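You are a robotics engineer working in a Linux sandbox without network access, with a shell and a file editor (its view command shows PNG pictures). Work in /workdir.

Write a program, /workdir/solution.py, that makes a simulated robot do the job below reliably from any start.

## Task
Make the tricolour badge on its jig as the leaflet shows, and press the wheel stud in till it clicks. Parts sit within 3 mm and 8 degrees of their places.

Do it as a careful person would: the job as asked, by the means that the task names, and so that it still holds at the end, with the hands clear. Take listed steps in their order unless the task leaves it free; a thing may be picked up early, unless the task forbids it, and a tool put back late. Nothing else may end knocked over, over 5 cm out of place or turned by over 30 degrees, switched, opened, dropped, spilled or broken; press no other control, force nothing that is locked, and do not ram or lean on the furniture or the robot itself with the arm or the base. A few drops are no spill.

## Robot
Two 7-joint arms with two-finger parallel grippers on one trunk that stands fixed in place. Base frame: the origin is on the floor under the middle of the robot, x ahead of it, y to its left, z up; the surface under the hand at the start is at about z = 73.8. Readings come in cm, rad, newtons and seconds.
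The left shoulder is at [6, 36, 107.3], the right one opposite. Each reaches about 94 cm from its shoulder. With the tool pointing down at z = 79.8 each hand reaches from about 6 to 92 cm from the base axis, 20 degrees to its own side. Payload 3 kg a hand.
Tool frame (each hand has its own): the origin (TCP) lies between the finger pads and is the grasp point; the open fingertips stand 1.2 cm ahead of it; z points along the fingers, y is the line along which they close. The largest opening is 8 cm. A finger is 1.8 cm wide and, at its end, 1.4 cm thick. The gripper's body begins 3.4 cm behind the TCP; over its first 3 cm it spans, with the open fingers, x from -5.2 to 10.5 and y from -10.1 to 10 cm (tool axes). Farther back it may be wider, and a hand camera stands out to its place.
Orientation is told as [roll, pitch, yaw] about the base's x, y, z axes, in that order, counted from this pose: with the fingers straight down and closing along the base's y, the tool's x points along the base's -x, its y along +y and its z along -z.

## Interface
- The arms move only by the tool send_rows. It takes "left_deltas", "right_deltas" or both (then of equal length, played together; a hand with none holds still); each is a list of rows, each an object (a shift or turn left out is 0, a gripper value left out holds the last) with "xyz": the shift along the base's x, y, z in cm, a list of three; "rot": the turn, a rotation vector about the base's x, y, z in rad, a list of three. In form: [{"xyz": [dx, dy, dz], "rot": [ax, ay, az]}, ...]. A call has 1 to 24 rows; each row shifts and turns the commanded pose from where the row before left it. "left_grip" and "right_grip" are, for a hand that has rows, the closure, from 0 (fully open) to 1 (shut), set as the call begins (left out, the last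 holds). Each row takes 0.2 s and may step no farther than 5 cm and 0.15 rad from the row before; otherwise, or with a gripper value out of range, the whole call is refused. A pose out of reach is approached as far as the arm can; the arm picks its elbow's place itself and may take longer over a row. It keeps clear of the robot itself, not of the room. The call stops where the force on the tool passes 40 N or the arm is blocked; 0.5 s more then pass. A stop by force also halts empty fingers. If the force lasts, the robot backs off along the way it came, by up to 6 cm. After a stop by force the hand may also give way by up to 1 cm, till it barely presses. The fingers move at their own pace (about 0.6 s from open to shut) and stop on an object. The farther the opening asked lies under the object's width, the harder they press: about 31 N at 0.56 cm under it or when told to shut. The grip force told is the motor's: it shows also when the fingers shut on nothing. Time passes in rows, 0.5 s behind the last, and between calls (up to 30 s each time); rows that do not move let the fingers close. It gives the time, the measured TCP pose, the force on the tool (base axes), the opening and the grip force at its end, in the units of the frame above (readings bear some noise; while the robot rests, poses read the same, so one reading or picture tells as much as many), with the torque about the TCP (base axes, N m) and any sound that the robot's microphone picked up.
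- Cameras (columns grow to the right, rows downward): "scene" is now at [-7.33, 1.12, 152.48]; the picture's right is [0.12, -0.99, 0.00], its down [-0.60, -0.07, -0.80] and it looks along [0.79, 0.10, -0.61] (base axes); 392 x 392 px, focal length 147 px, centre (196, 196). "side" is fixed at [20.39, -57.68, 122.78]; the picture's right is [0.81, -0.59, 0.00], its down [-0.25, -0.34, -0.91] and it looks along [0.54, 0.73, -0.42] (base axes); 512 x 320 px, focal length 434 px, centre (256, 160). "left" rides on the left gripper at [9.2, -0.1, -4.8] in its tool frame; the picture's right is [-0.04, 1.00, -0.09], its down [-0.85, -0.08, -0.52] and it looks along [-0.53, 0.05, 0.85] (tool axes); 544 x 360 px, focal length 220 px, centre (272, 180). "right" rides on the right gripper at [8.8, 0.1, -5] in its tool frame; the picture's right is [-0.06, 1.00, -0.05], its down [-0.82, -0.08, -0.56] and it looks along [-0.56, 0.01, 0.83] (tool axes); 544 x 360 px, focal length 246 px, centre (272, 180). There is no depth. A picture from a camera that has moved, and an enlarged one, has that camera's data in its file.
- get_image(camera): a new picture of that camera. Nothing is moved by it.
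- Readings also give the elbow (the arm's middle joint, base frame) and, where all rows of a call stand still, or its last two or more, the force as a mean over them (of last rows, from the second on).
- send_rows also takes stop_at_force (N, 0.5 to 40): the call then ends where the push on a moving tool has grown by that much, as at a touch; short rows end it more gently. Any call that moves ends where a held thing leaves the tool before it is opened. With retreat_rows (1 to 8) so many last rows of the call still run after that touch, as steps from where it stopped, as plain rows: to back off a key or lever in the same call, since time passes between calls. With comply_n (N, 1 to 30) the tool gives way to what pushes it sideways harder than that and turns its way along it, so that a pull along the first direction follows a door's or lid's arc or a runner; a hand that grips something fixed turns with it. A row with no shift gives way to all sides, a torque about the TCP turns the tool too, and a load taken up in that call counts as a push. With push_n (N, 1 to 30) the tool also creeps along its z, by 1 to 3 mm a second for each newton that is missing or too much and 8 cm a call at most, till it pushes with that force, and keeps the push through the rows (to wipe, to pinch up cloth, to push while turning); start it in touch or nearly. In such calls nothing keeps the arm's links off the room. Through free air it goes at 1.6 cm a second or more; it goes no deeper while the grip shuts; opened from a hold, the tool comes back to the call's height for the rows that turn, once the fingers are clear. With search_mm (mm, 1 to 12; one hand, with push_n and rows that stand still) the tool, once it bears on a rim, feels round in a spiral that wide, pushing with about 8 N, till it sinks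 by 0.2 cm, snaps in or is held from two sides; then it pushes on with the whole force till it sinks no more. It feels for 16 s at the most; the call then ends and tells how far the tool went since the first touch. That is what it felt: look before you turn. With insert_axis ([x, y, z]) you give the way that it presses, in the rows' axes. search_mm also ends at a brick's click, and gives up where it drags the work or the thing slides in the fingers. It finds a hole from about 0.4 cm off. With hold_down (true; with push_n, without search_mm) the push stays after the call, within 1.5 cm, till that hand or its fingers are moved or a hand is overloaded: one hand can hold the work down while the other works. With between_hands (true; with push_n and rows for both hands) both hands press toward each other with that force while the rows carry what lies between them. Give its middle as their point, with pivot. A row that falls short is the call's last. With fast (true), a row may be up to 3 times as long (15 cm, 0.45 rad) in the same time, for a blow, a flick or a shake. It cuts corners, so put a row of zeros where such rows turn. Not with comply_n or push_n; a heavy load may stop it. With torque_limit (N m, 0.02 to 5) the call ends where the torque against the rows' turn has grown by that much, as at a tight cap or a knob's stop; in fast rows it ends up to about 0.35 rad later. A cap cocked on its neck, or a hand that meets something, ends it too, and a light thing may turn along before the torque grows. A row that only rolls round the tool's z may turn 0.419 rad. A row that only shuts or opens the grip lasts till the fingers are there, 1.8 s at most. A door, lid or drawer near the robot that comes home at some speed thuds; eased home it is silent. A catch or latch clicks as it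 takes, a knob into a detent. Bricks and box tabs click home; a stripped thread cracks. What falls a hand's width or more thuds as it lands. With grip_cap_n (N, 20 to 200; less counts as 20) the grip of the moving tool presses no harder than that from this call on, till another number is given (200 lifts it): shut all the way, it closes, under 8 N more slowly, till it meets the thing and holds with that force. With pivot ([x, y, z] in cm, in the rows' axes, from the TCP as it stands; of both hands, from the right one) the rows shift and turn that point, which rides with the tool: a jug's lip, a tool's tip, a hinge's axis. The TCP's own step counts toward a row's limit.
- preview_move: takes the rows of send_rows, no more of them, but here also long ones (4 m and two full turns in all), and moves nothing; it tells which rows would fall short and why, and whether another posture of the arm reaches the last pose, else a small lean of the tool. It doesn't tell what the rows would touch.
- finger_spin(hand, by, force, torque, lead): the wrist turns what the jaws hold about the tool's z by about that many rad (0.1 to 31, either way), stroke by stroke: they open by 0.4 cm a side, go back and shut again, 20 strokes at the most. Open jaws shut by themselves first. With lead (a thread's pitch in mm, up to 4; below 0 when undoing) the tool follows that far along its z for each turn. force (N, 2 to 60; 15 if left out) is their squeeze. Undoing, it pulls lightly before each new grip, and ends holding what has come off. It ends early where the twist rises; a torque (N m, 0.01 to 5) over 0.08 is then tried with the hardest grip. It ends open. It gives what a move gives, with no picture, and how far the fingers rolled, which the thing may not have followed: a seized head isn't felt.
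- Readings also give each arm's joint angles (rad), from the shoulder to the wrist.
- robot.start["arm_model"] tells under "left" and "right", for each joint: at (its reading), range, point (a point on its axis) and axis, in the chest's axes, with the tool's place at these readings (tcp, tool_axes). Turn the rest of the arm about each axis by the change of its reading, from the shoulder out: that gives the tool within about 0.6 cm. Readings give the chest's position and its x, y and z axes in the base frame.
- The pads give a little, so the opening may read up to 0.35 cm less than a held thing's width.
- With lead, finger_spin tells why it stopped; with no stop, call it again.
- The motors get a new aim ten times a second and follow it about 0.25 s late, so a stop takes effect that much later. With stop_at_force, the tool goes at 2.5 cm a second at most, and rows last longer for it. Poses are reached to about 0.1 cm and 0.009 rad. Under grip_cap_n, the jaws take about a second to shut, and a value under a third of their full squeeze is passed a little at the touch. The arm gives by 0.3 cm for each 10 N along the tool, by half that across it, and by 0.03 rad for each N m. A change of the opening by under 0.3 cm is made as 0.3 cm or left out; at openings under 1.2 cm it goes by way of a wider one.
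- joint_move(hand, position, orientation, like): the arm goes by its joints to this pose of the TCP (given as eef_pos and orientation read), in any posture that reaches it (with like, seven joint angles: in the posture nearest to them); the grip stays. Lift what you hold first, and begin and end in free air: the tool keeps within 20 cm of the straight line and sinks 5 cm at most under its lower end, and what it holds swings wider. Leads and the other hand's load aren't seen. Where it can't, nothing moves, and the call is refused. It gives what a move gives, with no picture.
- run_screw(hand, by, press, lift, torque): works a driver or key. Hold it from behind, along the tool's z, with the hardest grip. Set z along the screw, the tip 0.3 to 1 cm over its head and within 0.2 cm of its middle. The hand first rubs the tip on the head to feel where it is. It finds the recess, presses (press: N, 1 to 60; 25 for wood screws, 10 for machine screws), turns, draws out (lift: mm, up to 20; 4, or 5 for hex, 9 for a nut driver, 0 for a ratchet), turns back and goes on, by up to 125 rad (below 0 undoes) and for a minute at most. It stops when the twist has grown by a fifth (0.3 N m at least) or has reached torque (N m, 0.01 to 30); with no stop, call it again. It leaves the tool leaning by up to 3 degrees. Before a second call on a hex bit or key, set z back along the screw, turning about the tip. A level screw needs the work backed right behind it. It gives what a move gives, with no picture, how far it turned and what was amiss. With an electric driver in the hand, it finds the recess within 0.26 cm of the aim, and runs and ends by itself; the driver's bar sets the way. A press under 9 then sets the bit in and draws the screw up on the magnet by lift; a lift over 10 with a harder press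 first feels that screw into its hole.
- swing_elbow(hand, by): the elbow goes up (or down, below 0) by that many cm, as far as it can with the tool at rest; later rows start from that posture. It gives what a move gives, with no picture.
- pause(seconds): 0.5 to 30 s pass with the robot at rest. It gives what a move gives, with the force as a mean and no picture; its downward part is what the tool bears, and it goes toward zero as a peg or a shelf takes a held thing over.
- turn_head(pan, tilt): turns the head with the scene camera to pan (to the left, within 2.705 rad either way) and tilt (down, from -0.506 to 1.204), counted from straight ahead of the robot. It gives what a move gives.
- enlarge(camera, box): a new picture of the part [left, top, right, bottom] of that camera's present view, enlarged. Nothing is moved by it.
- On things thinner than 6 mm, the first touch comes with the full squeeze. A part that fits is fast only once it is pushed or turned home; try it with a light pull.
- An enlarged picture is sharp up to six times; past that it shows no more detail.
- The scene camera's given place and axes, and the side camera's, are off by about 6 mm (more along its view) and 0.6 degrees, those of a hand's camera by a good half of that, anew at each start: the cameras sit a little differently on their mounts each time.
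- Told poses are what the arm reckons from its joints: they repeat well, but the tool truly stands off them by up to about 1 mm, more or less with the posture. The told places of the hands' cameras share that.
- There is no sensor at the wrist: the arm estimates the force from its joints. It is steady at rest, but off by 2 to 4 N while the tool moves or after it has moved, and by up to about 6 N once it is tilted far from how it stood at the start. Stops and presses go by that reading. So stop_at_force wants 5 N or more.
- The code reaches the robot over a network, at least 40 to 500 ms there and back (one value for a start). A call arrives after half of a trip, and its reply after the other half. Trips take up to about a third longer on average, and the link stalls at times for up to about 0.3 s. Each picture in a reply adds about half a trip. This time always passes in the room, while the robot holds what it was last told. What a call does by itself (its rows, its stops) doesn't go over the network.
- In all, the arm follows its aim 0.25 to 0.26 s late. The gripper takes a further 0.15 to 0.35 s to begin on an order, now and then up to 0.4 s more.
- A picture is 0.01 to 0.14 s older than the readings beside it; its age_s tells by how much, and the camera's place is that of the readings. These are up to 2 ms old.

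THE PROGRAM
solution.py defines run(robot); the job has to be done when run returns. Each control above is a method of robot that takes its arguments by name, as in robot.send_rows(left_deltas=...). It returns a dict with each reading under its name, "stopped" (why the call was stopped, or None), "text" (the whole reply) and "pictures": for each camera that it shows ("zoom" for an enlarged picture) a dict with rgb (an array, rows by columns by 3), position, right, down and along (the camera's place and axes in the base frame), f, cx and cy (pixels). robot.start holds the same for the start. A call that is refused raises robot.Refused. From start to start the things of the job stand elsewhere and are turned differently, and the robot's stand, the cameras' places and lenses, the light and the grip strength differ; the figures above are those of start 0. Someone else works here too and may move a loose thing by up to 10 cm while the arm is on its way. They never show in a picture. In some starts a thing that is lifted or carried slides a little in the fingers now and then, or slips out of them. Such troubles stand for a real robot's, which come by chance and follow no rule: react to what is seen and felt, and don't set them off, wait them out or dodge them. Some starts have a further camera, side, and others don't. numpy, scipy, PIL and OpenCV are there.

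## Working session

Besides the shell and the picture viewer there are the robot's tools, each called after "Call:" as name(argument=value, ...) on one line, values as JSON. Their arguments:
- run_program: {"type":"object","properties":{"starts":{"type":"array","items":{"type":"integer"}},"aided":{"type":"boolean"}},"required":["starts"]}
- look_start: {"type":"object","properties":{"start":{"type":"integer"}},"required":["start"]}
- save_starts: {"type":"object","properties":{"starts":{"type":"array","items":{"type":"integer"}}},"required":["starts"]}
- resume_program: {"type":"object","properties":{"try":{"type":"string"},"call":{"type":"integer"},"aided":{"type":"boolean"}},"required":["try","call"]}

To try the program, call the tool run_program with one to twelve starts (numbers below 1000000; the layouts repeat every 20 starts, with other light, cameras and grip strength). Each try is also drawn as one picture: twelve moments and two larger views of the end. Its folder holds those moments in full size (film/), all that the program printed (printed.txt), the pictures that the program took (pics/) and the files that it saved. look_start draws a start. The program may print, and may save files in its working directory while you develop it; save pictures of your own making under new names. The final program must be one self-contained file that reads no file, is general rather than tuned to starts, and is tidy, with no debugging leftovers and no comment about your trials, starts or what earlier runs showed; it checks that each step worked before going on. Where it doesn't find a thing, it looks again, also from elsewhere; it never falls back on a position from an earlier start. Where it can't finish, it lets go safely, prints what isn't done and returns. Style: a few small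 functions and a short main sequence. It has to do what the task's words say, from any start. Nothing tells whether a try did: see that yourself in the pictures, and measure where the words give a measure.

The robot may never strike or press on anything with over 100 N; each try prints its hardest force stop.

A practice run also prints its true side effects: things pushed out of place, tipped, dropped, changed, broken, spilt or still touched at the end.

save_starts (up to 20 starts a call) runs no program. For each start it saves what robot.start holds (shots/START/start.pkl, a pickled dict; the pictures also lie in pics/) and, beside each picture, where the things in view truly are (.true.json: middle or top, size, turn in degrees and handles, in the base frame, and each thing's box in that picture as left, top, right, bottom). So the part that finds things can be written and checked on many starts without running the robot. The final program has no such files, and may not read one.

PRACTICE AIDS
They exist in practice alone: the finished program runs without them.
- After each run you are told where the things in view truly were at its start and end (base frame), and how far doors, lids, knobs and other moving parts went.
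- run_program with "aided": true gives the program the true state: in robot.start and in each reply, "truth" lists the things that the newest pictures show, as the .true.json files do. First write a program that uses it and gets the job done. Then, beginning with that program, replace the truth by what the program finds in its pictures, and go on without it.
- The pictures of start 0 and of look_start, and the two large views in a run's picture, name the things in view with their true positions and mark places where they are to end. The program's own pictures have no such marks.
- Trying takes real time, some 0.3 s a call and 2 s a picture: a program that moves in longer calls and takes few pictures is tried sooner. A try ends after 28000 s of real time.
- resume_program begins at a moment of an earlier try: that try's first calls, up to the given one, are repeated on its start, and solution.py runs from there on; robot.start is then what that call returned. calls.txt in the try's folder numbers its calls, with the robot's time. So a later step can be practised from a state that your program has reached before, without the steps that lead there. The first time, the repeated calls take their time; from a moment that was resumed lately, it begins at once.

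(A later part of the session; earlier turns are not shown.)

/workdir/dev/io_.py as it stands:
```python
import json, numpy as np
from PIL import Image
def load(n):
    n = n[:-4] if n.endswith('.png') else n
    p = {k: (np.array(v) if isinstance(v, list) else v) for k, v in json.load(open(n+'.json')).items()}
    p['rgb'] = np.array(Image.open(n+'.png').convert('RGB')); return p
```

```bash
cd /workdir && cat src/d_arm.py src/e_bench.py
```

```text
# ---------------------------------------------------------------- room to move


class Setback(Exception):
    """A step didn't work; it may be tried again."""


class Relief:
    """The height of the table and of what stands on it, from (shape, pose) pairs."""
    CORNER, CELL, SIZE = np.array([15.0, -80.0]), 0.1, np.array([1100, 1600])

    def __init__(self, table, standing):
        triangles = np.concatenate([apply(frame, shape.triangles) for shape, frame in standing])
        self.heights = paint(np.full(self.SIZE[::-1], table, np.float32),
                             (triangles[..., :2] - self.CORNER) / self.CELL, triangles[..., 2].max(1))

    def clearance(self, frame, points):
        """How far the points, given in that frame, stay above it."""
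        points = apply(frame, points)
        columns, rows = np.clip(np.rint((points[:, :2] - self.CORNER) / self.CELL).astype(int), 0, self.SIZE - 1).T
        return (points[:, 2] - self.heights[rows, columns]).min()


def lattice(step, *spans):
    """Points on the faces of a box."""
    points = np.stack(np.meshgrid(*(np.linspace(a, b, 2 + int((b - a) / step)) for a, b in spans)), -1).reshape(-1, 3)
    return points[(points[:, :, None] == np.array(spans)).any((1, 2))]


HAND_BODY = np.concatenate([lattice(0.9, *spans) for spans in (
    ((-1.8, 1.8), (-10.3, 10.3), (-5, -3.2)), ((-2.6, 2.6), (-10.5, 10.5), (-7, -5)),
    ((-3.4, 3.4), (-10.5, 10.5), (-10, -7)), ((-5.4, -2.5), (-2.3, 2.3), (-9, -3.6)),
    ((3.4, 8), (-0.8, 0.8), (-9, -6)), ((8, 10.9), (-2.2, 2.2), (-7, -4.1)),
    ((8, 12.8), (-2.2, 2.2), (-9, -6)), ((-5.5, 5.5), (-5.5, 5.5), (-26, -10.5)))])


@lru_cache(None)
def hand_points(gap, margin=0.0):
    """Points on the hand in the tool frame, with a margin round the fingers."""
    finger = np.concatenate([lattice(0.25, (-x - margin, x + margin), (y0, y1 + margin), z) for x, y0, y1, z in (
        (0.66, 0, 1.44, (1.1, 1.2)), (0.9, 0, 1.44, (-0.6, 0.9)), (1.0, 0.8, 1.9, (-1.6, -1.0)), (1.05, 1.3, 2.55, (-3, -1.9)))])
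    finger[:, 1] += gap / 2
    return np.concatenate([finger, finger * [1, -1, 1], HAND_BODY])


# ---------------------------------------------------------------- arms


class Arm:
    """One arm with its gripper and its camera. Its load is the part in its fingers, at held in the tool frame."""

    def __init__(self, robot, name):
        self.robot, self.name, self.reading = robot, name, robot.start
        model = robot.start["arm_model"][name]
        self.shoulder = np.add(robot.start["chest position"], model["point"][0])
        self.mid_roll = np.mean(model["range"][6])
        self.home = pose((44, 1.1 * self.shoulder[1], self.shoulder[2])) @ DOWN
        self.lens = robot.start["pictures"][name]
        self.mount = inverse(self.tool) @ camera_pose(self.lens)
        self.correction = np.eye(4)
        self.load, self.held = None, None

    @property
    def tool(self):
        turn = Rotation.from_euler("xyz", self.reading[self.name + "_orientation"])
        return pose(self.reading[self.name + "_eef_pos"], turn.as_rotvec()) @ DOWN

    @property
    def gap(self):
        return self.reading[self.name + "_finger_gap"]

    def carrying_to(self, frame):
        """The tool pose that brings the load to that pose."""
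        return frame @ inverse(self.held)

    def easy_yaw(self, frame):
        return np.arctan2(*(frame[:2, 3] - self.shoulder[:2])[::-1]) - self.mid_roll

    def coordinates(self, frame):
        """A tool pose as position, lean and yaw, the yaw counted within the wrist's range."""
        x, y, z = frame[:3, 2]
        lean = unit(np.array([y, -x, 0])) * np.arctan2(np.hypot(x, y), -z)
        upright = turned(*-lean) @ frame @ DOWN
        yaw = self.easy_yaw(frame) + wrap(np.arctan2(upright[1, 0], upright[0, 0]) - self.easy_yaw(frame))
        return np.r_[frame[:3, 3], lean[:2], yaw]

    def strain(self, frame):
        """How awkward a tool pose is; infinite where it is out of reach."""
        to_wrist = frame[:3, 3] - 20.7 * frame[:3, 2] - self.shoulder
        along = to_wrist @ frame[:3, 2]
        stretch = np.hypot(along, np.sqrt(to_wrist @ to_wrist - along ** 2) - 8.8)
        roll = abs(self.coordinates(frame)[5] - self.easy_yaw(frame))
        return max(stretch - 67, 0) / 4 + (roll / 2.7) ** 4 if stretch < 71.3 and roll < 2.8 else np.inf

    def path(self, start, goal, shift, turn):
        """Poses from start to goal, at most shift cm and turn rad apart."""
        a, b = self.coordinates(start), self.coordinates(goal)
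        count = 1 + int(max(np.linalg.norm((b - a)[:3]) / shift, (np.linalg.norm((b - a)[3:5]) + abs(b - a)[5]) / turn))
        return [pose(c[:3], (*c[3:5], 0)) @ turned(z=c[5]) @ DOWN for c in np.linspace(a, b, count + 1)]

    def rows(self, goals, shift, turn):
        """Rows through the goals, with a row at rest at each corner."""
        poses = [p for start, goal in zip([self.tool, *goals], goals) for p in self.path(start, goal, shift, turn)]
        steps = [step_between(a, b) for a, b in zip(poses, poses[1:])]
        return [{"xyz": step[:3].tolist(), "rot": step[3:].tolist()} for step in steps]

    def reaches(self, *goals):
        try:
            reply = self.robot.preview_move(**{self.name + "_deltas": self.rows(goals, 60, 1.4)})
        except self.robot.Refused:
            return False
        return "fall short" not in reply["text"]

    def send(self, rows, **options):
        self.reading = self.robot.send_rows(**{self.name + "_deltas": rows}, **options)
        return self.reading["stopped"]

    def move(self, *goals, shift=3.0):
        rows = self.rows(goals, shift, 0.14)
        for first in range(0, len(rows), 24):
            if self.send(rows[first:first + 24]):
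                raise Setback(self.reading["stopped"])

    def feel(self, goal, shift, force=8):
        """Moves slowly to the goal, or till the tool meets that force; tells whether it got there."""
        return not self.send(self.rows([goal], shift, 0.14)[:24], stop_at_force=force)

    def set_gap(self, gap):
        self.send([{}], grip_cap_n=20, **{self.name + "_grip": float(np.clip(1 - gap / 8, 0, 1))})

    def look(self, points, margin, blockers=()):
        """A view enlarged to the points and margin cm round them."""
        whole = View(self.lens, inverse(camera_pose(self.lens)) @ self.tool @ self.mount @ self.correction)
        pixels = np.clip(whole.project(points), 0, whole.size)
        share = (np.ptp(pixels, axis=0) + 2 * margin * whole.scale(points.mean(0))) / whole.size
        size = whole.size * np.clip(share.max(), 1 / 6, 1)
        corner = np.clip((pixels.min(0) + pixels.max(0) - size) / 2, 0, whole.size - size)
        reply = self.robot.enlarge(camera=self.name, box=[int(round(v)) for v in (*corner, *(corner + size))])
        return View(reply["pictures"]["zoom"], self.correction, [(fingers_shape(self.gap), self.tool), *blockers])

    def calibrate(self):
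        """Finds where the camera really sits, from how it sees the open fingers."""
        self.set_gap(8)
        fingers = fingers_shape(self.gap)
        for yaw in (0, 0.5, -0.5):
            self.move(self.home @ turned(z=yaw), shift=4.5)
            view = self.look(apply(self.tool, fingers.vertices[fingers.vertices[:, 2] > -1]), 1.5)
            view.blockers = []
            seen, score = best_pose(fingers, [self.tool @ shifted(0.5 * k, 0, -0.3 * k) for k in range(-4, 5)], view, 1.5, 0.3, UNTURNED)
            if score > 0.33:
                self.correction = inverse(view.camera) @ self.tool @ inverse(seen) @ view.camera
                return
        raise Setback(f"the {self.name} camera doesn't show its fingers")


# ---------------------------------------------------------------- what stands where


class Bench:
    """The two arms, and what is known about the things on the table."""

    def __init__(self, robot):
        self.arms = [Arm(robot, name) for name in ("left", "right")]
        self.table = 73.8
        self.jig = Thing("jig", jig_shape(), "walnut", headings(3))
        self.boards = [Thing("tail board", tail_board_shape(), "wood", headings(3), level=0.9),
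                       Thing("rosette board", rosette_board_shape(), "wood", headings(3), level=1.5)]
        self.parts = badge_parts(self.jig)
        self.scenery = []
        self.on_jig = {self.jig: np.eye(4)}

    def loose(self, but=None):
        return [(part.shape, part.pose) for part in self.parts
                if part is not but and part.pose is not None and part not in self.on_jig]

    def relief(self, but=None):
        fixtures = [(thing.shape, thing.pose) for thing in (self.jig, *self.boards) if thing.pose is not None]
        return Relief(self.table, self.scenery + fixtures + self.loose(but))

    def seats(self, part):
        seats = [part.support.pose @ seat for seat in part.seats]
        if part.rest is None:
            return seats
        x, y, _ = apply(inverse(seats[0]) @ self.jig.pose, part.rest)
        return [seats[0] @ turned(z=np.arctan(y / x))]

    def free_seats(self, part):
        taken = [other.pose for other in self.on_jig if other.name == part.name]
        return [seat for seat in self.seats(part) if all(part.apart(seat, frame) > 2 for frame in taken)]

    def nearest_seat(self, part):
        return min(self.free_seats(part), key=lambda seat: part.apart(seat, part.pose))

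    def note(self, thing, frame):
        """Keeps a pose that was seen, if any, and tells whether there was one."""
        twins = [part.pose for part in self.parts if part.name == thing.name and part is not thing and part.pose is not None]
        if frame is None or any(thing.apart(frame, twin) < 1 for twin in twins):
            return False
        if thing is self.jig:
            self.table = frame[2, 3] - JIG_HEIGHT
            for part, offset in self.on_jig.items():
                part.pose = frame @ offset
        if thing in self.boards:
            frame[2, 3] = self.table
        if thing is self.parts[-1]:
            x, y, _ = (-UP if thing.pose is None or abs(frame[2, 2]) < 0.7 else thing.pose[:3, 0]) @ frame[:3, :3]
            frame = frame @ turned(z=np.arctan2(y, x))
        thing.pose = frame
        return True

    def join(self, part):
        """From now on the part counts as a piece of the jig."""
        self.on_jig[part] = offset = inverse(self.jig.pose) @ part.pose
        self.jig.shape = Shape(self.jig.shape.solids + [(c, apply(offset, solid)) for c, solid in part.shape.solids])


def travel(bench, arm, goal):
    """Takes the hand and its load to the goal, over all that stands between."""
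    give_way(bench, arm)
    part = arm.load
    relief, points = bench.relief(part), hand_points(round(arm.gap, 1), 1.0)
    if part:
        load = apply(arm.held, part.shape.points[::5])
        points = np.concatenate([points, load + unit(load - load.mean(0)) * [1, 1, 0]])
    start = arm.tool
    needed = max(p[2, 3] - relief.clearance(p, points) for p in arm.path(start, goal, 0.7, 0.06))
    top = max(needed + (1.2 if part else 3.0), min(start[2, 3], goal[2, 3]))
    corners = [raised(end, top - end[2, 3]) for end in (start, goal) if top > end[2, 3] + 0.2]
    arm.move(*corners, goal, shift=2.5 if part else 4.0)


def give_way(bench, busy=None):
    """Parks every arm but the busy one."""
    for arm in bench.arms:
        if arm is not busy and distance(arm.tool, arm.home) > 3:
            arm.move(raised(arm.tool, max(bench.table + 16 - arm.tool[2, 3], 0)), arm.home, shift=4.5)


def hover(bench, place, height):
    """Takes the nearer hand to where its camera looks at a place from that height, and returns its arm."""
    goal = place @ shifted(-9, 0, height) @ DOWN
    arm = min(bench.arms, key=lambda arm: np.linalg.norm(goal[:3, 3] - arm.shoulder))
    give_way(bench, arm)
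    arm.move(*(raised(end, max(bench.table + 16 - end[2, 3], 0)) for end in (arm.tool, goal)), goal, shift=4.5)
    return arm


def look_out(bench, focus, yaw=0.0):
    """A wide view of a place on the table, and the arm that takes it."""
    place = pose((*focus[:2], bench.table), (0, 0, yaw))
    arm = hover(bench, place, 26)
    return arm, arm.look(apply(place, level(arc(24, np.arange(8) * 45 * DEG), 0)), 0, bench.scenery)


def measure(bench, arm, thing, guess, radius):
    """Looks closely for a thing within that radius of a guess."""
    view = arm.look(apply(guess, thing.shape.vertices), radius)
    return follow(thing.shape, guess, thing.attitudes, view, radius, thing.slack)


def spot(bench, arm, wide, thing, least):
    """Looks closely at the patches of a wide view that are at least that much like the thing."""
    others = [(part.shape, part.pose) for part in bench.parts if part is not thing and part.pose is not None]
    for guess in itertools.islice(propose(thing, wide, others, bench.table, least), 3):
        if bench.note(thing, measure(bench, arm, thing, guess, 1.8)):
            return True
    return False


def find(bench, thing):
    """Looks for a thing where it was, then from more and more places. Returns the view that shows it."""
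    centre = np.array([66.0, 1.0]) if bench.jig.pose is None else bench.jig.middle()[:2]
    places = [centre + step for step in ((0, 0), (0, 20), (0, -20), (-16, 0), (-8, 36), (-8, -36))]
    if thing.pose is not None:
        places.insert(0, thing.middle()[:2])
    for yaw, focus in itertools.product((0, 0.6), places):
        arm, wide = look_out(bench, focus, -yaw * np.sign(focus[1]))
        near = focus is places[0] and thing.pose is not None
        if near and bench.note(thing, measure(bench, arm, thing, thing.pose, 3)) or spot(bench, arm, wide, thing, 0.2):
            return wide
    raise Setback(f"the {thing.name} is nowhere to be seen")


def leaflet_in(wide, bench):
    """The leaning leaflet as an obstacle, found by its white foot behind the jig."""
    foot = Thing("leaflet", Shape([("white", box(0, 2, -21, 21, 0, 1))]), "white", headings(2, -22, 23), level=0.3)
    slabs = [("white", box(0.53 * z - 0.2, 19.3, -21.5, 21.5, z, z + 0.5)) for z in np.arange(0, 26.5, 0.5)]
    near = [guess for guess in propose(foot, wide, [], bench.table, 0.15) if distance(guess, bench.jig.pose) < 28]
    return [(Shape(slabs, 9), raised(guess, 0.2)) for guess in near[:1]]


def trays_in(wide, bench):
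    """Large blue patches as obstacles."""
    places, rgb, sight = from_above(wide, [], bench.table)
    patches = cv2.findContours((likeness(rgb, "teal") * sight > 0.5).astype(np.uint8), cv2.RETR_EXTERNAL, cv2.CHAIN_APPROX_SIMPLE)[0]
    hulls = [cv2.convexHull(patch)[:, 0] for patch in patches if cv2.contourArea(patch) * MAP_CELL ** 2 > 50]
    return [(Shape([("teal", prism(places[hull[:, 1], hull[:, 0], :2], 0, 11))], 9), shifted(z=bench.table)) for hull in hulls]


def survey(bench):
    """Calibrates the cameras, then finds the jig and what lies on either side of it."""
    for arm in bench.arms:
        arm.calibrate()
    bench.scenery += leaflet_in(find(bench, bench.jig), bench)
    for side in (-19, 19):
        arm, wide = look_out(bench, bench.jig.middle() + [0, side, 0])
        bench.scenery += trays_in(wide, bench)
        beyond = Shape([("table", box(-30, 40, *sorted((0.2 * side, -4 * side)), -2, -1.9))], 9)
        wide.blockers.append((beyond, pose(bench.jig.middle())))
        for thing in bench.boards + bench.parts:
            if thing.pose is None:
                spot(bench, arm, wide, thing, 0.33)
```

```bash
cd /workdir && cat src/f_job.py dev/debug.py dev/brief.py
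```

```text
# ---------------------------------------------------------------- planning

SPARE = 1.0  # by how much the fingers are opened wider than a part
Plan = namedtuple("Plan", "cost arm grip goal")


def crowding(relief, part, start, grip):
    """How tight it is round the fingers at a grip; infinite if the hand would meet something."""
    tool = raised(start @ grip.frame, np.clip(-relief.clearance(start, part.shape.vertices), 0, 0.25))
    tight = [relief.clearance(tool, hand_points(grip.width + SPARE, margin)) < 0 for margin in (0.1, 0.4, 0.8)]
    return np.inf if tight[0] else 2.0 * tight[1] + 0.5 * tight[2]


def plans(bench, relief, part, start, goals):
    """Ways to take a part from its start to one of the goals, the easiest first."""
    found = []
    for grip in part.grips:
        pick, cost = start @ grip.frame, grip.cost + crowding(relief, part, start, grip)
        for arm in bench.arms:
            if cost + arm.strain(pick) == np.inf:
                continue
            efforts = [arm.strain(goal @ grip.frame) + 0.2 * abs(arm.coordinates(goal @ grip.frame)[5] - arm.coordinates(pick)[5])
                       for goal in goals]
            for k in np.argsort(efforts):
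                if efforts[k] < np.inf and relief.clearance(goals[k] @ grip.frame, hand_points(grip.width + 0.3)) > -0.03:
                    found.append(Plan(cost + arm.strain(pick) + efforts[k], arm, grip, goals[k]))
                    break
    return sorted(found, key=lambda plan: plan.cost)


def reachable_plan(bench, part, goals):
    for plan in plans(bench, bench.relief(part), part, part.pose, goals)[:12]:
        give_way(bench, plan.arm)
        pick, place = part.pose @ plan.grip.frame, plan.goal @ plan.grip.frame
        if plan.arm.reaches(raised(pick, 7), pick, raised(place, 5), place):
            return plan
    return None


def rest_poses(bench, part):
    """Ways to lay a part on a free spot in front of the jig."""
    relief, ground = bench.relief(part), lattice(0.5, (-7, 7), (-7, 7), (0, 0.1))
    spots = [pose((bench.jig.middle()[0] - x, y, bench.table)) for x in (20, 24) for y in (0, -8, 8, -16, 16, -24, 24)]
    spot = max(spots, key=lambda spot: min(relief.clearance(spot, ground), -0.1))
    lying = part.attitudes[0] @ pose(-part.shape.middle)
    lying = raised(lying, 0.1 - apply(lying, part.shape.vertices)[:, 2].min())
    return [spot @ turn @ lying for turn in headings(30)]


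def detour_plan(bench, part):
    """A way to lay the part down where it can be taken afresh and brought to its seat."""
    relief, goals = bench.relief(part), [seat @ part.release for seat in bench.free_seats(part)]
    onward = [(rest, plan.cost) for rest in rest_poses(bench, part) for plan in plans(bench, relief, part, rest, goals)[:1]]
    return reachable_plan(bench, part, [rest for rest, _ in sorted(onward, key=score_of)[:4]])


# ---------------------------------------------------------------- handling


def pick(bench, part, plan):
    """Looks at the part from close by and grips it, if the plan still suits how it lies."""
    arm, grip, planned = plan.arm, plan.grip, part.pose
    travel(bench, arm, raised(planned @ grip.frame, 5))
    arm.set_gap(grip.width + SPARE)
    if not bench.note(part, measure(bench, arm, part, planned, 1.0)):
        raise Setback("it isn't where it was")
    tool = part.pose @ grip.frame
    if distance(planned, part.pose) > 1 or arm.strain(tool) + crowding(bench.relief(part), part, part.pose, grip) == np.inf:
        return False
    way_out = unit(UP - tool[2, 1] * tool[:3, 1])
    arm.move(pose(3 * way_out) @ tool, shift=1.5)
    if not arm.feel(tool, 0.4) and distance(arm.tool, tool) > 0.3:
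        raise Setback("the fingers met something")
    arm.set_gap(0)
    if abs(arm.gap - grip.width) > 0.45:
        raise Setback("the fingers didn't get it")
    arm.load, arm.held = part, inverse(arm.tool) @ part.pose
    arm.move(pose(1.5 * way_out) @ arm.tool, shift=0.6)
    return True


def look_at_jig(bench, arm, part):
    hub = apply(bench.jig.pose, box(-5, 4, -4, 4, 0, 2).reshape(-1, 3))
    return arm.look(np.r_[hub, apply(part.pose, part.shape.vertices)], 0.5)


def check_jig(bench, view, part):
    view.blockers.append((part.shape, part.pose))
    seen = follow(bench.jig.shape, bench.jig.pose, bench.jig.attitudes, view, 1.0, NEARLY_LEVEL, lying=False)
    view.blockers.pop()
    if not bench.note(bench.jig, seen):
        raise Setback("the jig isn't where it was")


def check_hold(bench, arm):
    """Measures how the load sits in the fingers and, in the same picture, where the jig is."""
    part = arm.load
    part.pose = arm.tool @ arm.held
    view = look_at_jig(bench, arm, part)
    swung = [arm.tool @ turned(y=a * DEG) @ arm.held for a in range(-60, 61, 4)]
    if not bench.note(part, follow(part.shape, part.pose, [pose(-frame[:3, 3]) @ frame for frame in swung], view, 1.0, lying=False)):
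        raise Setback("it doesn't show in the fingers")
    arm.held = inverse(arm.tool) @ part.pose
    if view.eye[2] > bench.seats(part)[0][2, 3] + 4:
        check_jig(bench, view, part)


def line_up(bench, arm, goal):
    """Brings the load just above its goal, which is given in the jig's frame, measuring both as it nears."""
    def tool_at(height):
        return arm.carrying_to(raised(bench.jig.pose @ goal, part.entry + height))

    part = arm.load
    for _ in range(5):
        arm.move(tool_at(1.2), tool_at(0.3), shift=1.0)
        check_hold(bench, arm)
        if part.apart(part.pose, tool_at(0.3) @ arm.held) < 0.3:
            return arm.move(tool_at(-0.1), shift=0.3)
    raise Setback("it keeps shifting")


def insert(bench, arm, goal):
    """Lowers the load onto its pin or into its hole, trying a little beside it if it stays on the rim."""
    part, tool = arm.load, arm.carrying_to(goal)
    travel(bench, arm, raised(tool, max(2.5, 5.5 + bench.seats(part)[0][2, 3] - (tool @ arm.mount)[2, 3])))
    goal = inverse(bench.jig.pose) @ goal
    check_hold(bench, arm)
    for x, y in ((0, 0), (1, 0), (-1, 0), (0, 1), (0, -1), (2, 0), (-2, 0)):
        aim = pose(0.12 * np.array([x, y]) @ unit((goal @ inverse(arm.held))[:3, :2].T * [1, 1, 0])) @ goal
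        line_up(bench, arm, aim)
        arm.feel(arm.carrying_to(bench.jig.pose @ aim), 0.12)
        check_hold(bench, arm)
        if apply(part.pose - bench.jig.pose @ goal, part.anchor)[2] < 0.22:
            return
    raise Setback("it doesn't go in")


def lay_down(bench, arm, goal):
    travel(bench, arm, raised(arm.carrying_to(goal), 2))
    arm.feel(arm.carrying_to(goal), 0.2)


def let_go(arm):
    if arm.load:
        arm.load.pose, arm.load = arm.tool @ arm.held, None
    arm.set_gap(arm.gap + 0.6)
    arm.move(raised(arm.tool, 1.2), raised(arm.tool, 5), shift=0.8)


def on_seat(bench, arm, part):
    """Looks whether the part lies on a seat; the stud may still stand proud of it."""
    arm.move(raised(arm.tool, max(part.pose[2, 3] + 7 - (arm.tool @ arm.mount)[2, 3], 0)))
    view = look_at_jig(bench, arm, part)
    if not bench.note(part, follow(part.shape, bench.nearest_seat(part), part.attitudes, view, 1.0)):
        raise Setback("it isn't where it was put")
    check_jig(bench, view, part)
    seat = bench.nearest_seat(part)
    miss, ray = apply(part.pose - seat, part.anchor), unit(apply(seat, part.anchor) - view.eye)
    x, y, z = miss - ray * np.clip(miss @ ray, -0.2, 0.2)
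    turn = step_between(seat, part.pose)[3:]
    if part is bench.parts[-1]:
        return np.hypot(x, y) < 0.4 and z < 1.7 and np.hypot(*turn[:2]) < 10 * DEG
    if np.hypot(x, y) > 0.2 or abs(z) > 0.15 or np.hypot(*turn[:2]) > 3 * DEG or abs(turn[2]) > 8 * DEG:
        return False
    part.pose = shifted(x, y) @ seat @ pose(part.anchor, turn * UP) @ pose(np.negative(part.anchor))
    return True


def move_part(bench, part):
    """Takes a part to its seat, or else to a spot from which that can be done. Tells whether it is seated."""
    direct = reachable_plan(bench, part, [seat @ part.release for seat in bench.free_seats(part)])
    plan = direct or detour_plan(bench, part)
    if not plan:
        raise Setback("no hand can get at it")
    if not pick(bench, part, plan):
        return False
    (insert if direct else lay_down)(bench, plan.arm, plan.goal)
    let_go(plan.arm)
    return direct and on_seat(bench, plan.arm, part)


def free_hands(bench):
    """Lays down what is still held, and takes the hands off the work."""
    for arm in bench.arms:
        if arm.load:
            arm.set_gap(0)
        if arm.load and arm.gap > 0.2:
            rests = rest_poses(bench, arm.load)
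            lay_down(bench, arm, min(rests, key=lambda rest: np.linalg.norm(step_between(arm.tool, arm.carrying_to(rest))[3:])))
        if arm.load or arm.tool[2, 3] < bench.table + 12:
            let_go(arm)


def turns_up_seated(bench, part):
    """Finds a part that was lost from sight; tells whether it has dropped onto its seat."""
    find(bench, part)
    if distance(part.pose, bench.nearest_seat(part)) > 2:
        return False
    arm = hover(bench, bench.jig.pose @ shifted(4), 9)
    arm.set_gap(8)
    return on_seat(bench, arm, part)


def install(bench, part):
    lost = part.pose is None
    for _ in range(12):
        try:
            if lost and turns_up_seated(bench, part) or move_part(bench, part):
                return
            lost = False
        except Setback as setback:
            print(f"{part.name}: {setback}; trying again")
            lost = True
            free_hands(bench)
    raise Setback(f"the {part.name} isn't in its place")


def press(bench, stud):
    """Presses the stud with the shut fingertips till it clicks."""
    for force in (28, 34, 38):
        tools = [pose(apply(stud.pose, (0, 0, 0.8))) @ turn @ DOWN @ shifted(z=-1.2) for turn in headings(30)]
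        relief = bench.relief(stud)
        arm, tool = min(((arm, tool) for arm in bench.arms for tool in tools if relief.clearance(tool, hand_points(0)) > 0.5),
                        key=lambda option: option[0].strain(option[1]))
        travel(bench, arm, raised(tool, 3))
        arm.set_gap(0)
        arm.move(raised(tool, 0.4), shift=1.0)
        arm.feel(raised(tool, bench.seats(stud)[0][2, 3] - stud.pose[2, 3] - 1.3), 0.15, force)
        clicked = "click" in arm.reading["text"]
        arm.move(raised(tool, 4), shift=1.0)
        if on_seat(bench, arm, stud) and clicked and stud.pose[2, 3] < bench.seats(stud)[0][2, 3] + 0.2:
            return
    raise Setback("the stud hasn't clicked in")


def run(robot):
    bench = Bench(robot)
    try:
        survey(bench)
        for part in bench.parts[:-1]:
            install(bench, part)
            bench.join(part)
        install(bench, bench.parts[-1])
        press(bench, bench.parts[-1])
        print("The badge is made and its stud has clicked in.")
    except Setback as setback:
        print(f"Not done: {setback}.")
    give_way(bench)


# ---- development hooks
import pickle as _pk, time as _tm, traceback as _tb, sys as _sys
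np.set_printoptions(suppress=True, linewidth=200, precision=2)
_S = dict(n=0, log=[], t0=_tm.time(), scores=[], truth={})
def _p(T):
    return f"{T[:3,3]} tilt {np.arccos(np.clip(abs(T[2,2]),0,1))/DEG:.1f}{'' if T[2,2]>0 else 'v'} yaw {np.arctan2(T[1,0],T[0,0])/DEG:.1f}"
def _wrap(name, after=None, before=None, owner=None):
    f = getattr(owner, name) if owner else globals()[name]
    def g(*a, **k):
        if before: before(*a, **k)
        r = f(*a, **k)
        if after: after(r, *a, **k)
        return r
    setattr(owner, name, g) if owner else globals().__setitem__(name, g)
_wrap('best_pose', lambda r, *a, **k: _S['scores'].append(r))
def _follow(r, shape, guess, attitudes, view, *a, **k):
    _S['n'] += 1; fits = _S['scores']; T = max(fits, key=score_of)[0] if r is None else r; b = _S['bench']
    name = next((t.name for t in [b.jig, *b.boards, *b.parts] if t.shape is shape), '?')
    who = [f.name for f in _tb.extract_stack() if f.name not in ('g', '_follow', 'measure')][-2:]
    print(f"  #{_S['n']:03d} {'/'.join(who)} {name}: {np.array([f[1] for f in fits])} {'NONE ' if r is None else ''}{_p(T)} d {step_between(guess, T)[:3]}")
    try: cv2.imwrite(f"o{_S['n']:03d}.jpg", overlay(view, [(shape, T)], s=1.5, crop=False)[..., ::-1])
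    except Exception as e: print('overlay', e)
    _S['log'].append(dict(n=_S['n'], name=name, who=who, guess=guess, T=T, cam=view.camera, call=_S.get('pic'), look=_S.get('look'), arm=_S.get('arm'), scores=[f[1] for f in fits], args=a, tool=view.blockers[0][1], gap=_S.get('gap'),
                          extra=[(next((t.name for t in b.parts if t.shape is s), '?'), f) for s, f in view.blockers[1:]], on_jig=[(p.name, o) for p, o in b.on_jig.items()]))
_wrap('follow', _follow, lambda *a, **k: _S['scores'].clear())
def _send(r, arm, rows, **k):
    d = arm.reading; h = arm.name
    snd = [l for l in d['text'].split('\n') if any(w in l.lower() for w in ('sound', 'click', 'thud', 'heard'))]
    if r or k or snd: print(f"     [{_S['calls']}] t={d['time']} {h} {len(rows)} rows {k} -> {np.array(d[h+'_eef_pos'])} F {d[h+'_ft_force']} gap {arm.gap} {'STOP '+r[:110] if r else ''} {snd or ''}")
_wrap('send', _send, owner=Arm)
_wrap('look', lambda r, arm, *a, **k: _S.update(gap=arm.gap, pic=_S['calls'], look=_S.get('look', 0)+1, arm=arm.name), owner=Arm)
_wrap('feel', lambda r, arm, goal, *a, **k: print('     feel error', step_between(goal, arm.tool)*[1,1,1,57,57,57]), owner=Arm)
_wrap('calibrate', lambda r, arm, *a: print('calibrated', arm.name, round(_S['scores'][-1][1], 2), arm.correction[:3, 3]), owner=Arm)
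_wrap('__init__', lambda r, b, *a: _S.update(bench=b), owner=Bench)
def _plan(r, bench, part, goals, *a):
    if r: print(f"PLAN [{_S['calls']}] {part.name} {r.arm.name} cost {r.cost:.2f} grip {r.grip.frame[:3,3]} w {r.grip.width} c {r.grip.cost:.2f} pick {r.arm.coordinates(part.pose @ r.grip.frame)} place {r.arm.coordinates(r.goal @ r.grip.frame)} real {_tm.time()-_S['t0']:.0f}")
    else: print('PLAN none', part.name)
_wrap('reachable_plan', _plan)
def _seat(r, bench, arm, part):
    seat = min(bench.seats(part), key=lambda s: part.apart(s, part.pose))
    if distance(seat, part.pose) < 3: print(f"SEAT {part.name} {r} {apply(inverse(seat) @ part.pose, part.anchor) - part.anchor} {step_between(seat, part.pose)[3:]/DEG}")
_wrap('on_seat', _seat)
def _chk(r, bench, view, part):
    seat = bench.nearest_seat(part); print(f"     rel {apply(inverse(bench.jig.pose) @ part.pose - inverse(bench.jig.pose) @ seat, part.anchor)} {step_between(seat, part.pose)[3:]/DEG}")
_wrap('check_jig', _chk)
_wrap('leaflet_in', lambda r, *a: print('leaflet', [_p(f) for s, f in r]))
class _Robot:
    def __init__(s, r): s._r = r; _S['calls'] = 0
    def __getattr__(s, n):
        f = getattr(s._r, n)
        if n in ('start', 'Refused'): return f
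        def g(**k):
            _S['calls'] += 1; r = f(**k)
            if n == 'preview_move' and 'fall short' in r['text']: print('     preview', r['text'][:200])
            return r
        return g
_run = run
def run(robot):
    robot = _Robot(robot)
    try: _run(robot)
    except Exception: _tb.print_exc(file=_sys.stdout); raise
    finally: _pk.dump(_S['log'], open('log.pkl', 'wb'))
    b = _S['bench']; print('real', round(_tm.time()-_S['t0']), 'cpu', round(_tm.process_time()))
    if b.jig.pose is not None:
        h = b.relief().heights; cv2.imwrite('relief.png', np.clip((h - b.table)*45, 0, 255).astype('u1').T[::-1, ::-1])
import sys, re, glob
# one line per step
for d in sorted(glob.glob(f'/workdir/runs/{sys.argv[1]}*')):
    print('==', d.split('/')[-1]); out = []; line = ''; js = ''
    for l in open(d+'/printed.txt'):
        l = re.sub(' +', ' ', l.strip()).replace('[ ', '[')
        m = re.match(r'#(\d+) (\S+) ([a-z ?]+): \[([^]]*)\] (NONE)?', l)
        if l.startswith('PLAN'):
            out.append(line); p = re.match(r'PLAN (\[\d+\] .*?) cost (\S+)', l); line = f'{p[1]} c{p[2]}' if p else l
        elif m:
            s = max(map(float, m[4].split())); last = m[2]
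            if m[5]: line += f' #{int(m[1])}NONE({m[3]} {s})' if 'survey' not in m[2] or s > .33 else ''
            elif m[3] == 'jig': js = s
            else:
                who = m[2]
                if 'pick' in who or 'find' in who or s < .45: line += f' #{int(m[1])}:{s}'
        elif l.startswith('rel'):
            v = [float(x) for x in re.findall(r'-?\d+\.\d*', l)]
            if v[2] < .75 or 'stud' in line and v[2] < 3 or 'on_seat' in who: line += f" {'S' if 'on_seat' in who else 'i'}({v[0]:.2f},{v[1]:.2f},{v[2]:.2f}|{(v[3]**2+v[4]**2)**.5:.0f},{v[5]:.0f}|j{js})".replace('0.', '.')
        elif l.startswith('SEAT'): line += ' OK' if 'True' in l else ' NOTSEATED'
        elif 'STOP' in l or 'sound' in l or 'click' in l or 'thud' in l:
            if l[0] == '[': line += ' ' + l.split()[0] + ('stop' if 'as was asked' in l else re.sub(r'.*hand\): ', '', l)[:50] if 'STOP' in l else '') + (l[l.rfind("['"):] if "']" in l else '')
            else: out.append(line); line = l
        elif 'trying again' in l: line += ' !! ' + l[:-14].split(': ')[-1][:50]
        elif l.startswith(('Not done', 'real', 'Traceback', 'File')) or 'Error' in l: out.append(line); line = l
        elif l.startswith('preview'): line += ' pv'
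        elif l.startswith('calibrated'): line += ' cal' + l.split()[2]
    out.append(line)
    if len(sys.argv) > 2: out = [o for o in out if re.search(sys.argv[2], o)]
    print('\n'.join(out))
```

View /workdir/start0/pics/000_scene.png

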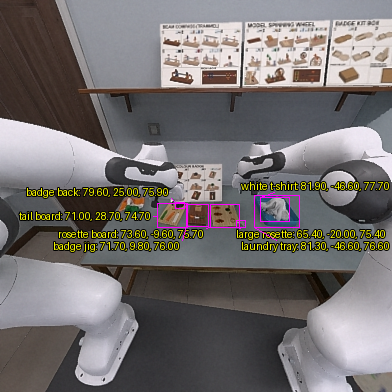

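```bash
cd /workdir && ls runs runs/010_start24 | head -60; ls pics; ls dev; cat dev/draw.py dev/replay.py dev/mont.py; python dev/brief.py 010
```

```text
runs:
002_start2
003_start2
004_start2
005_start20
005_start21
005_start22
005_start23
005_start24
005_start25
005_start26
005_start27
005_start28
005_start29
006_start21
007_start21
008_start21
008_start22
009_start22
009_start24
010_start22
010_start24

runs/010_start24:
calls.txt
film
film.png
log.pkl
o001.jpg
o002.jpg
o003.jpg
o004.jpg
o005.jpg
o006.jpg
o007.jpg
o008.jpg
o009.jpg
o010.jpg
o011.jpg
o012.jpg
o013.jpg
o014.jpg
o015.jpg
o016.jpg
o017.jpg
o018.jpg
o019.jpg
o020.jpg
o021.jpg
o022.jpg
o023.jpg
o024.jpg
o025.jpg
o026.jpg
o027.jpg
o028.jpg
o029.jpg
o030.jpg
o031.jpg
o032.jpg
C2.pkl
C2b.pkl
ba.py
base.py
brief.py
d1.py
d2.py
d3.py
d4.py
d5.py
data.py
debug.py
draw.py
e1.py
e2.py
e3.py
e4.py
io_.py
lib.py
mont.py
ortho.py
replay.py
s1.py
s2.pkl
s2.py
s3.py
s4.py
s5.py
shapes_p.py
show.sh
t1.py
t2.py
t3.py
t4.py
def overlay(view, items, s=2, crop=True, size=None, gamma=.75):
    im = cv2.resize((255*(view.rgb/255)**gamma).astype('u1'), None, fx=s, fy=s, interpolation=cv2.INTER_CUBIC); U = []
    for k, (sh, T) in enumerate(items):
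        idx = visible_edges(sh, T, view)
        u = (view.project(apply(T, sh.points[idx]) + getattr(view, 'off', 0))+.5)*s-.5; U.append(u)
        for p in u: cv2.circle(im, tuple((p*16).round().astype(int).tolist()), 14, [(255, 0, 255), (0, 255, 255), (255, 255, 0)][k % 3], -1, cv2.LINE_AA, 4)
    U = np.concatenate(U) if U else []
    if crop and len(U):
        a = np.maximum(U.min(0)-25, 0).astype(int); b = (U.max(0)+25).astype(int); im = im[a[1]:b[1], a[0]:b[0]]
    if size:
        k = min(size[0]/im.shape[1], size[1]/im.shape[0]); im = cv2.resize(im, None, fx=k, fy=k, interpolation=cv2.INTER_AREA if k < 1 else cv2.INTER_CUBIC)
    return np.ascontiguousarray(im[::-1, ::-1])
import os; os.environ['OPENBLAS_NUM_THREADS']='1'
import sys, pickle, glob
sys.path.insert(0, '/workdir/dev')
from io_ import load
from ortho import mont
for _f in sorted(glob.glob('/workdir/src/*.py')): exec(open(_f).read())
exec(open('/workdir/dev/draw.py').read())
np.set_printoptions(suppress=True, linewidth=200, precision=2)
JIG = Thing("jig", jig_shape(), "walnut", headings(3)); PARTS = {p.name: p for p in badge_parts(JIG)}
def get(run):
    d = glob.glob(f'/workdir/runs/{run}*')[0]
    log = {e['n']: e for e in pickle.load(open(d+'/log.pkl', 'rb'))}
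    pics = sorted(glob.glob(d+'/pics/*_zoom.png'))
    pics.sort(key=lambda p: int(os.path.basename(p).split('_')[0]))
    calls = [int(l.split()[0]) for l in open(d+'/calls.txt') if 'enlarge' in l]
    for e in log.values(): e['dir'] = d; e['file'] = pics[e['look']-1] if 'look' in e else pics[calls.index(e['call'])]
    return log
def shape_of(e, name=None):
    name = name or e['name']
    if name == 'jig':
        return Shape(jig_shape().solids + [(c, apply(o, s)) for n, o in e['on_jig'][1:] for c, s in PARTS[n].shape.solids])
    return {'tail board': tail_board_shape, 'rosette board': rosette_board_shape}[name]() if 'board' in name else PARTS[name].shape
def view_of(e):
    pic = load(e['file'])
    v = View(pic, inverse(camera_pose(pic)) @ e['cam'], [(fingers_shape(e['gap']), e['tool'])] + [(shape_of(e, n), f) for n, f in e['extra'] if n != '?'])
    assert distance(camera_pose(pic), e['cam']) < 2.5
    return v
import sys
from PIL import Image
# usage: mont.py out cols scale rot files...
out, cols, sc, rot = sys.argv[1], int(sys.argv[2]), float(sys.argv[3]), int(sys.argv[4])
ims = [Image.open(f).convert('RGB') for f in sys.argv[5:]]
ims = [i.rotate(rot).resize((int(i.width*sc), int(i.height*sc)), Image.LANCZOS) for i in ims]
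w = max(i.width for i in ims); h = max(i.height for i in ims)
M = Image.new('RGB', (w*cols, h*((len(ims)+cols-1)//cols)))
for k, i in enumerate(ims): M.paste(i, (k % cols*w, k//cols*h))
M.save(out)
== 010_start22
 cal0.47 cal0.39
[31] back left c0.86 #17:0.63 i(-.05,-.04,.06|0,-0|j.61) S(-.05,-.04,.02|0,-0|j.81) OK
[50] green tail left c0.00 #26:0.63 i(-.06,-.00,.09|5,0|j.66) S(.03,.04,-.02|0,0|j.62) OK
[69] white tail left c0.02 #35:0.7 i(-.02,-.02,.10|4,-0|j.68) S(.00,-.03,.08|0,-0|j.61) OK pv pv
PLAN none orange tail
[90] orange tail left c4.46 #44:0.8 pv
[96] orange tail right c1.52 #45:0.74 i(.03,-.01,.08|5,0|j.54) S(.03,-.01,.07|0,0|j.6) OK
[115] fan right c1.00 #54:0.69 i(.03,-.05,.14|0,0|j.53) S(-.01,-.03,.02|0,0|j.58) OK
[134] fan right c1.65 #63:0.67 i(.03,.03,.15|0,-0|j.56) S(-.01,.00,.02|0,0|j.55) OK
[153] fan right c1.67 #72:0.72 i(-.03,-.03,.18|0,-0|j.5) S(-.03,.03,.06|0,-0|j.42) OK
[172] large rosette right c0.82 #81:0.7 #87NONE(jig 0.34) !! the jig isn't where it was #88:0.55
[195] large rosette right c0.82 #89:0.72 #91NONE(jig 0.36) !! the jig isn't where it was #92:0.56
[213] large rosette right c0.82 #93:0.71 #95NONE(jig 0.36) !! the jig isn't where it was #96:0.55
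[231] large rosette right c0.82 #97:0.71 #99NONE(jig 0.35) !! the jig isn't where it was #100:0.56
[249] large rosette right c0.82 #101:0.68 #103NONE(jig 0.35) !! the jig isn't where it was #104:0.56
[267] large rosette right c0.82 #105:0.72 #107NONE(jig 0.35) !! the jig isn't where it was #108:0.6
[287] large rosette right c0.82 #109:0.71 #111NONE(jig 0.36) !! the jig isn't where it was #112:0.56
[305] large rosette right c0.82 #113:0.71 #115NONE(jig 0.35) !! the jig isn't where it was #116:0.57
[323] large rosette right c0.82 #117:0.7 #119NONE(jig 0.36) !! the jig isn't where it was #120:0.61
[343] large rosette right c0.82 #121:0.7 #123NONE(jig 0.36) !! the jig isn't where it was #124:0.59
[363] large rosette right c0.82 #125:0.72 #127NONE(jig 0.34) !! the jig isn't where it was #128:0.6
[383] large rosette right c0.82 #129:0.7 #131NONE(jig 0.37) !! the jig isn't where it was
Not done: the large rosette isn't in its place.
real 686 cpu 109
== 010_start24
 cal0.4 cal0.46
[29] back left c1.64 #15:0.63 i(-.01,.05,.13|0,0|j.72) S(.01,.05,.01|0,0|j.67) OK
[48] green tail left c0.66 #24:0.68 i(.03,.06,.16|5,0|j.59) S(.06,.06,.00|0,0|j.59) OK
[67] white tail left c0.10 #33:0.71 i(-.01,-.01,.09|5,-0|j.66) S(-.01,-.01,.09|0,-0|j.59) OK
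[86] orange tail left c0.05 #42:0.62 i(.01,-.05,.19|5,-0|j.66) S(.02,-.05,.03|0,-0|j.58) OK
[105] fan left c0.65 #51:0.67 i(.00,.03,.08|0,0|j.56) S(.02,.09,-.05|0,0|j.6) OK
[124] fan left c0.70 #60:0.69 i(.00,-.03,.15|0,0|j.61) S(.02,-.02,-.03|0,0|j.58) OK
[144] fan right c1.86 #69:0.7 i(-.03,.04,.13|0,0|j.66) S(.03,-.02,-.07|0,-0|j.52) OK
[164] large rosette left c0.79 #78:0.7 i(.03,-.08,.10|0,-0|j.58) S(-.07,-.05,.03|0,0|j.48) OK
[184] small rosette right c1.18 #87:0.71 #93NONE(jig 0.34) !! the jig isn't where it was #94:0.63
[208] small rosette left c0.33 #95:0.64 #97NONE(jig 0.35) !! the jig isn't where it was #98:0.63
[226] small rosette left c0.33 #99:0.66 #101NONE(jig 0.35) !! the jig isn't where it was #102:0.62
[246] small rosette left c0.31 #103:0.66 #105NONE(jig 0.35) !! the jig isn't where it was #106:0.62
[264] small rosette left c0.33 #107:0.65 #109NONE(jig 0.35) !! the jig isn't where it was #110:0.62
[284] small rosette left c0.33 #111:0.66 #113NONE(jig 0.36) !! the jig isn't where it was #114:0.63
[304] small rosette left c0.33 #115:0.67 #117NONE(jig 0.34) !! the jig isn't where it was #118:0.62
[324] small rosette left c0.33 #119:0.66 #121NONE(jig 0.36) !! the jig isn't where it was #122:0.63
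[342] small rosette left c0.31 #123:0.68 #125NONE(jig 0.34) !! the jig isn't where it was #126:0.62
[360] small rosette left c0.33 #127:0.65 #128NONE(small rosette 0.3) !! it doesn't show in the fingers #129:0.62
[380] small rosette left c0.30 #130:0.67 #132NONE(jig 0.32) !! the jig isn't where it was #133:0.63
[400] small rosette left c0.30 #134:0.68 #136NONE(jig 0.35) !! the jig isn't where it was
Not done: the small rosette isn't in its place.
real 711 cpu 97
```

```bash
cd /workdir && python dev/mont.py /tmp/m.png 2 0.9 0 runs/010_start24/o077.jpg runs/010_start24/o086.jpg runs/010_start24/o093.jpg runs/010_start24/o136.jpg; grep -n "t=" runs/010_start24/printed.txt | sed -n '1~12p' | cut -c1-120 | head -20
```

```text
1:     [1] t=1.4 left 1 rows {'grip_cap_n': 20, 'left_grip': 0.0} -> [50.85 35.1  99.69] F [0.0, 0.0, 0.0] gap 8.0  
65:     [69] t=96.0 left 1 rows {'grip_cap_n': 20, 'left_grip': 0.625} -> [63.32 35.2  82.81] F [1.0, 0.8, 0.0] gap 3.01
113:     [111] t=147.8 left 1 rows {'grip_cap_n': 20, 'left_grip': 1.0} -> [69.05 -6.36 77.84] F [-0.7, 1.1, 0.6] gap 2.
169:     [159] t=220.2 right 1 rows {'grip_cap_n': 20, 'right_grip': 0.5562499999999999} -> [71.28  7.24 80.53] F [-1.4,
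216:     [202] t=295.9 right 1 rows {'grip_cap_n': 20, 'right_grip': 0.47625000000000006} -> [46.86 -0.15 76.97] F [-1.3
244:     [239] t=365.9 left 1 rows {'grip_cap_n': 20, 'left_grip': 0.47750000000000004} -> [47.06  0.06 76.96] F [2.4, 1
272:     [277] t=440.5 left 1 rows {'grip_cap_n': 20, 'left_grip': 0.46625000000000005} -> [47.07 -0.02 77.02] F [1.4, 1
300:     [317] t=521.8 left 1 rows {'grip_cap_n': 20, 'left_grip': 0.47} -> [47.33 -0.05 77.11] F [-0.7, 1.4, 2.1] gap 4
328:     [355] t=594.7 left 1 rows {'grip_cap_n': 20, 'left_grip': 0.47125000000000006} -> [47.02  0.07 76.87] F [0.9, -
355:     [393] t=665.7 left 1 rows {'grip_cap_n': 20, 'left_grip': 0.48} -> [47.12 -0.06 76.99] F [2.0, 1.0, -0.7] gap 4
```

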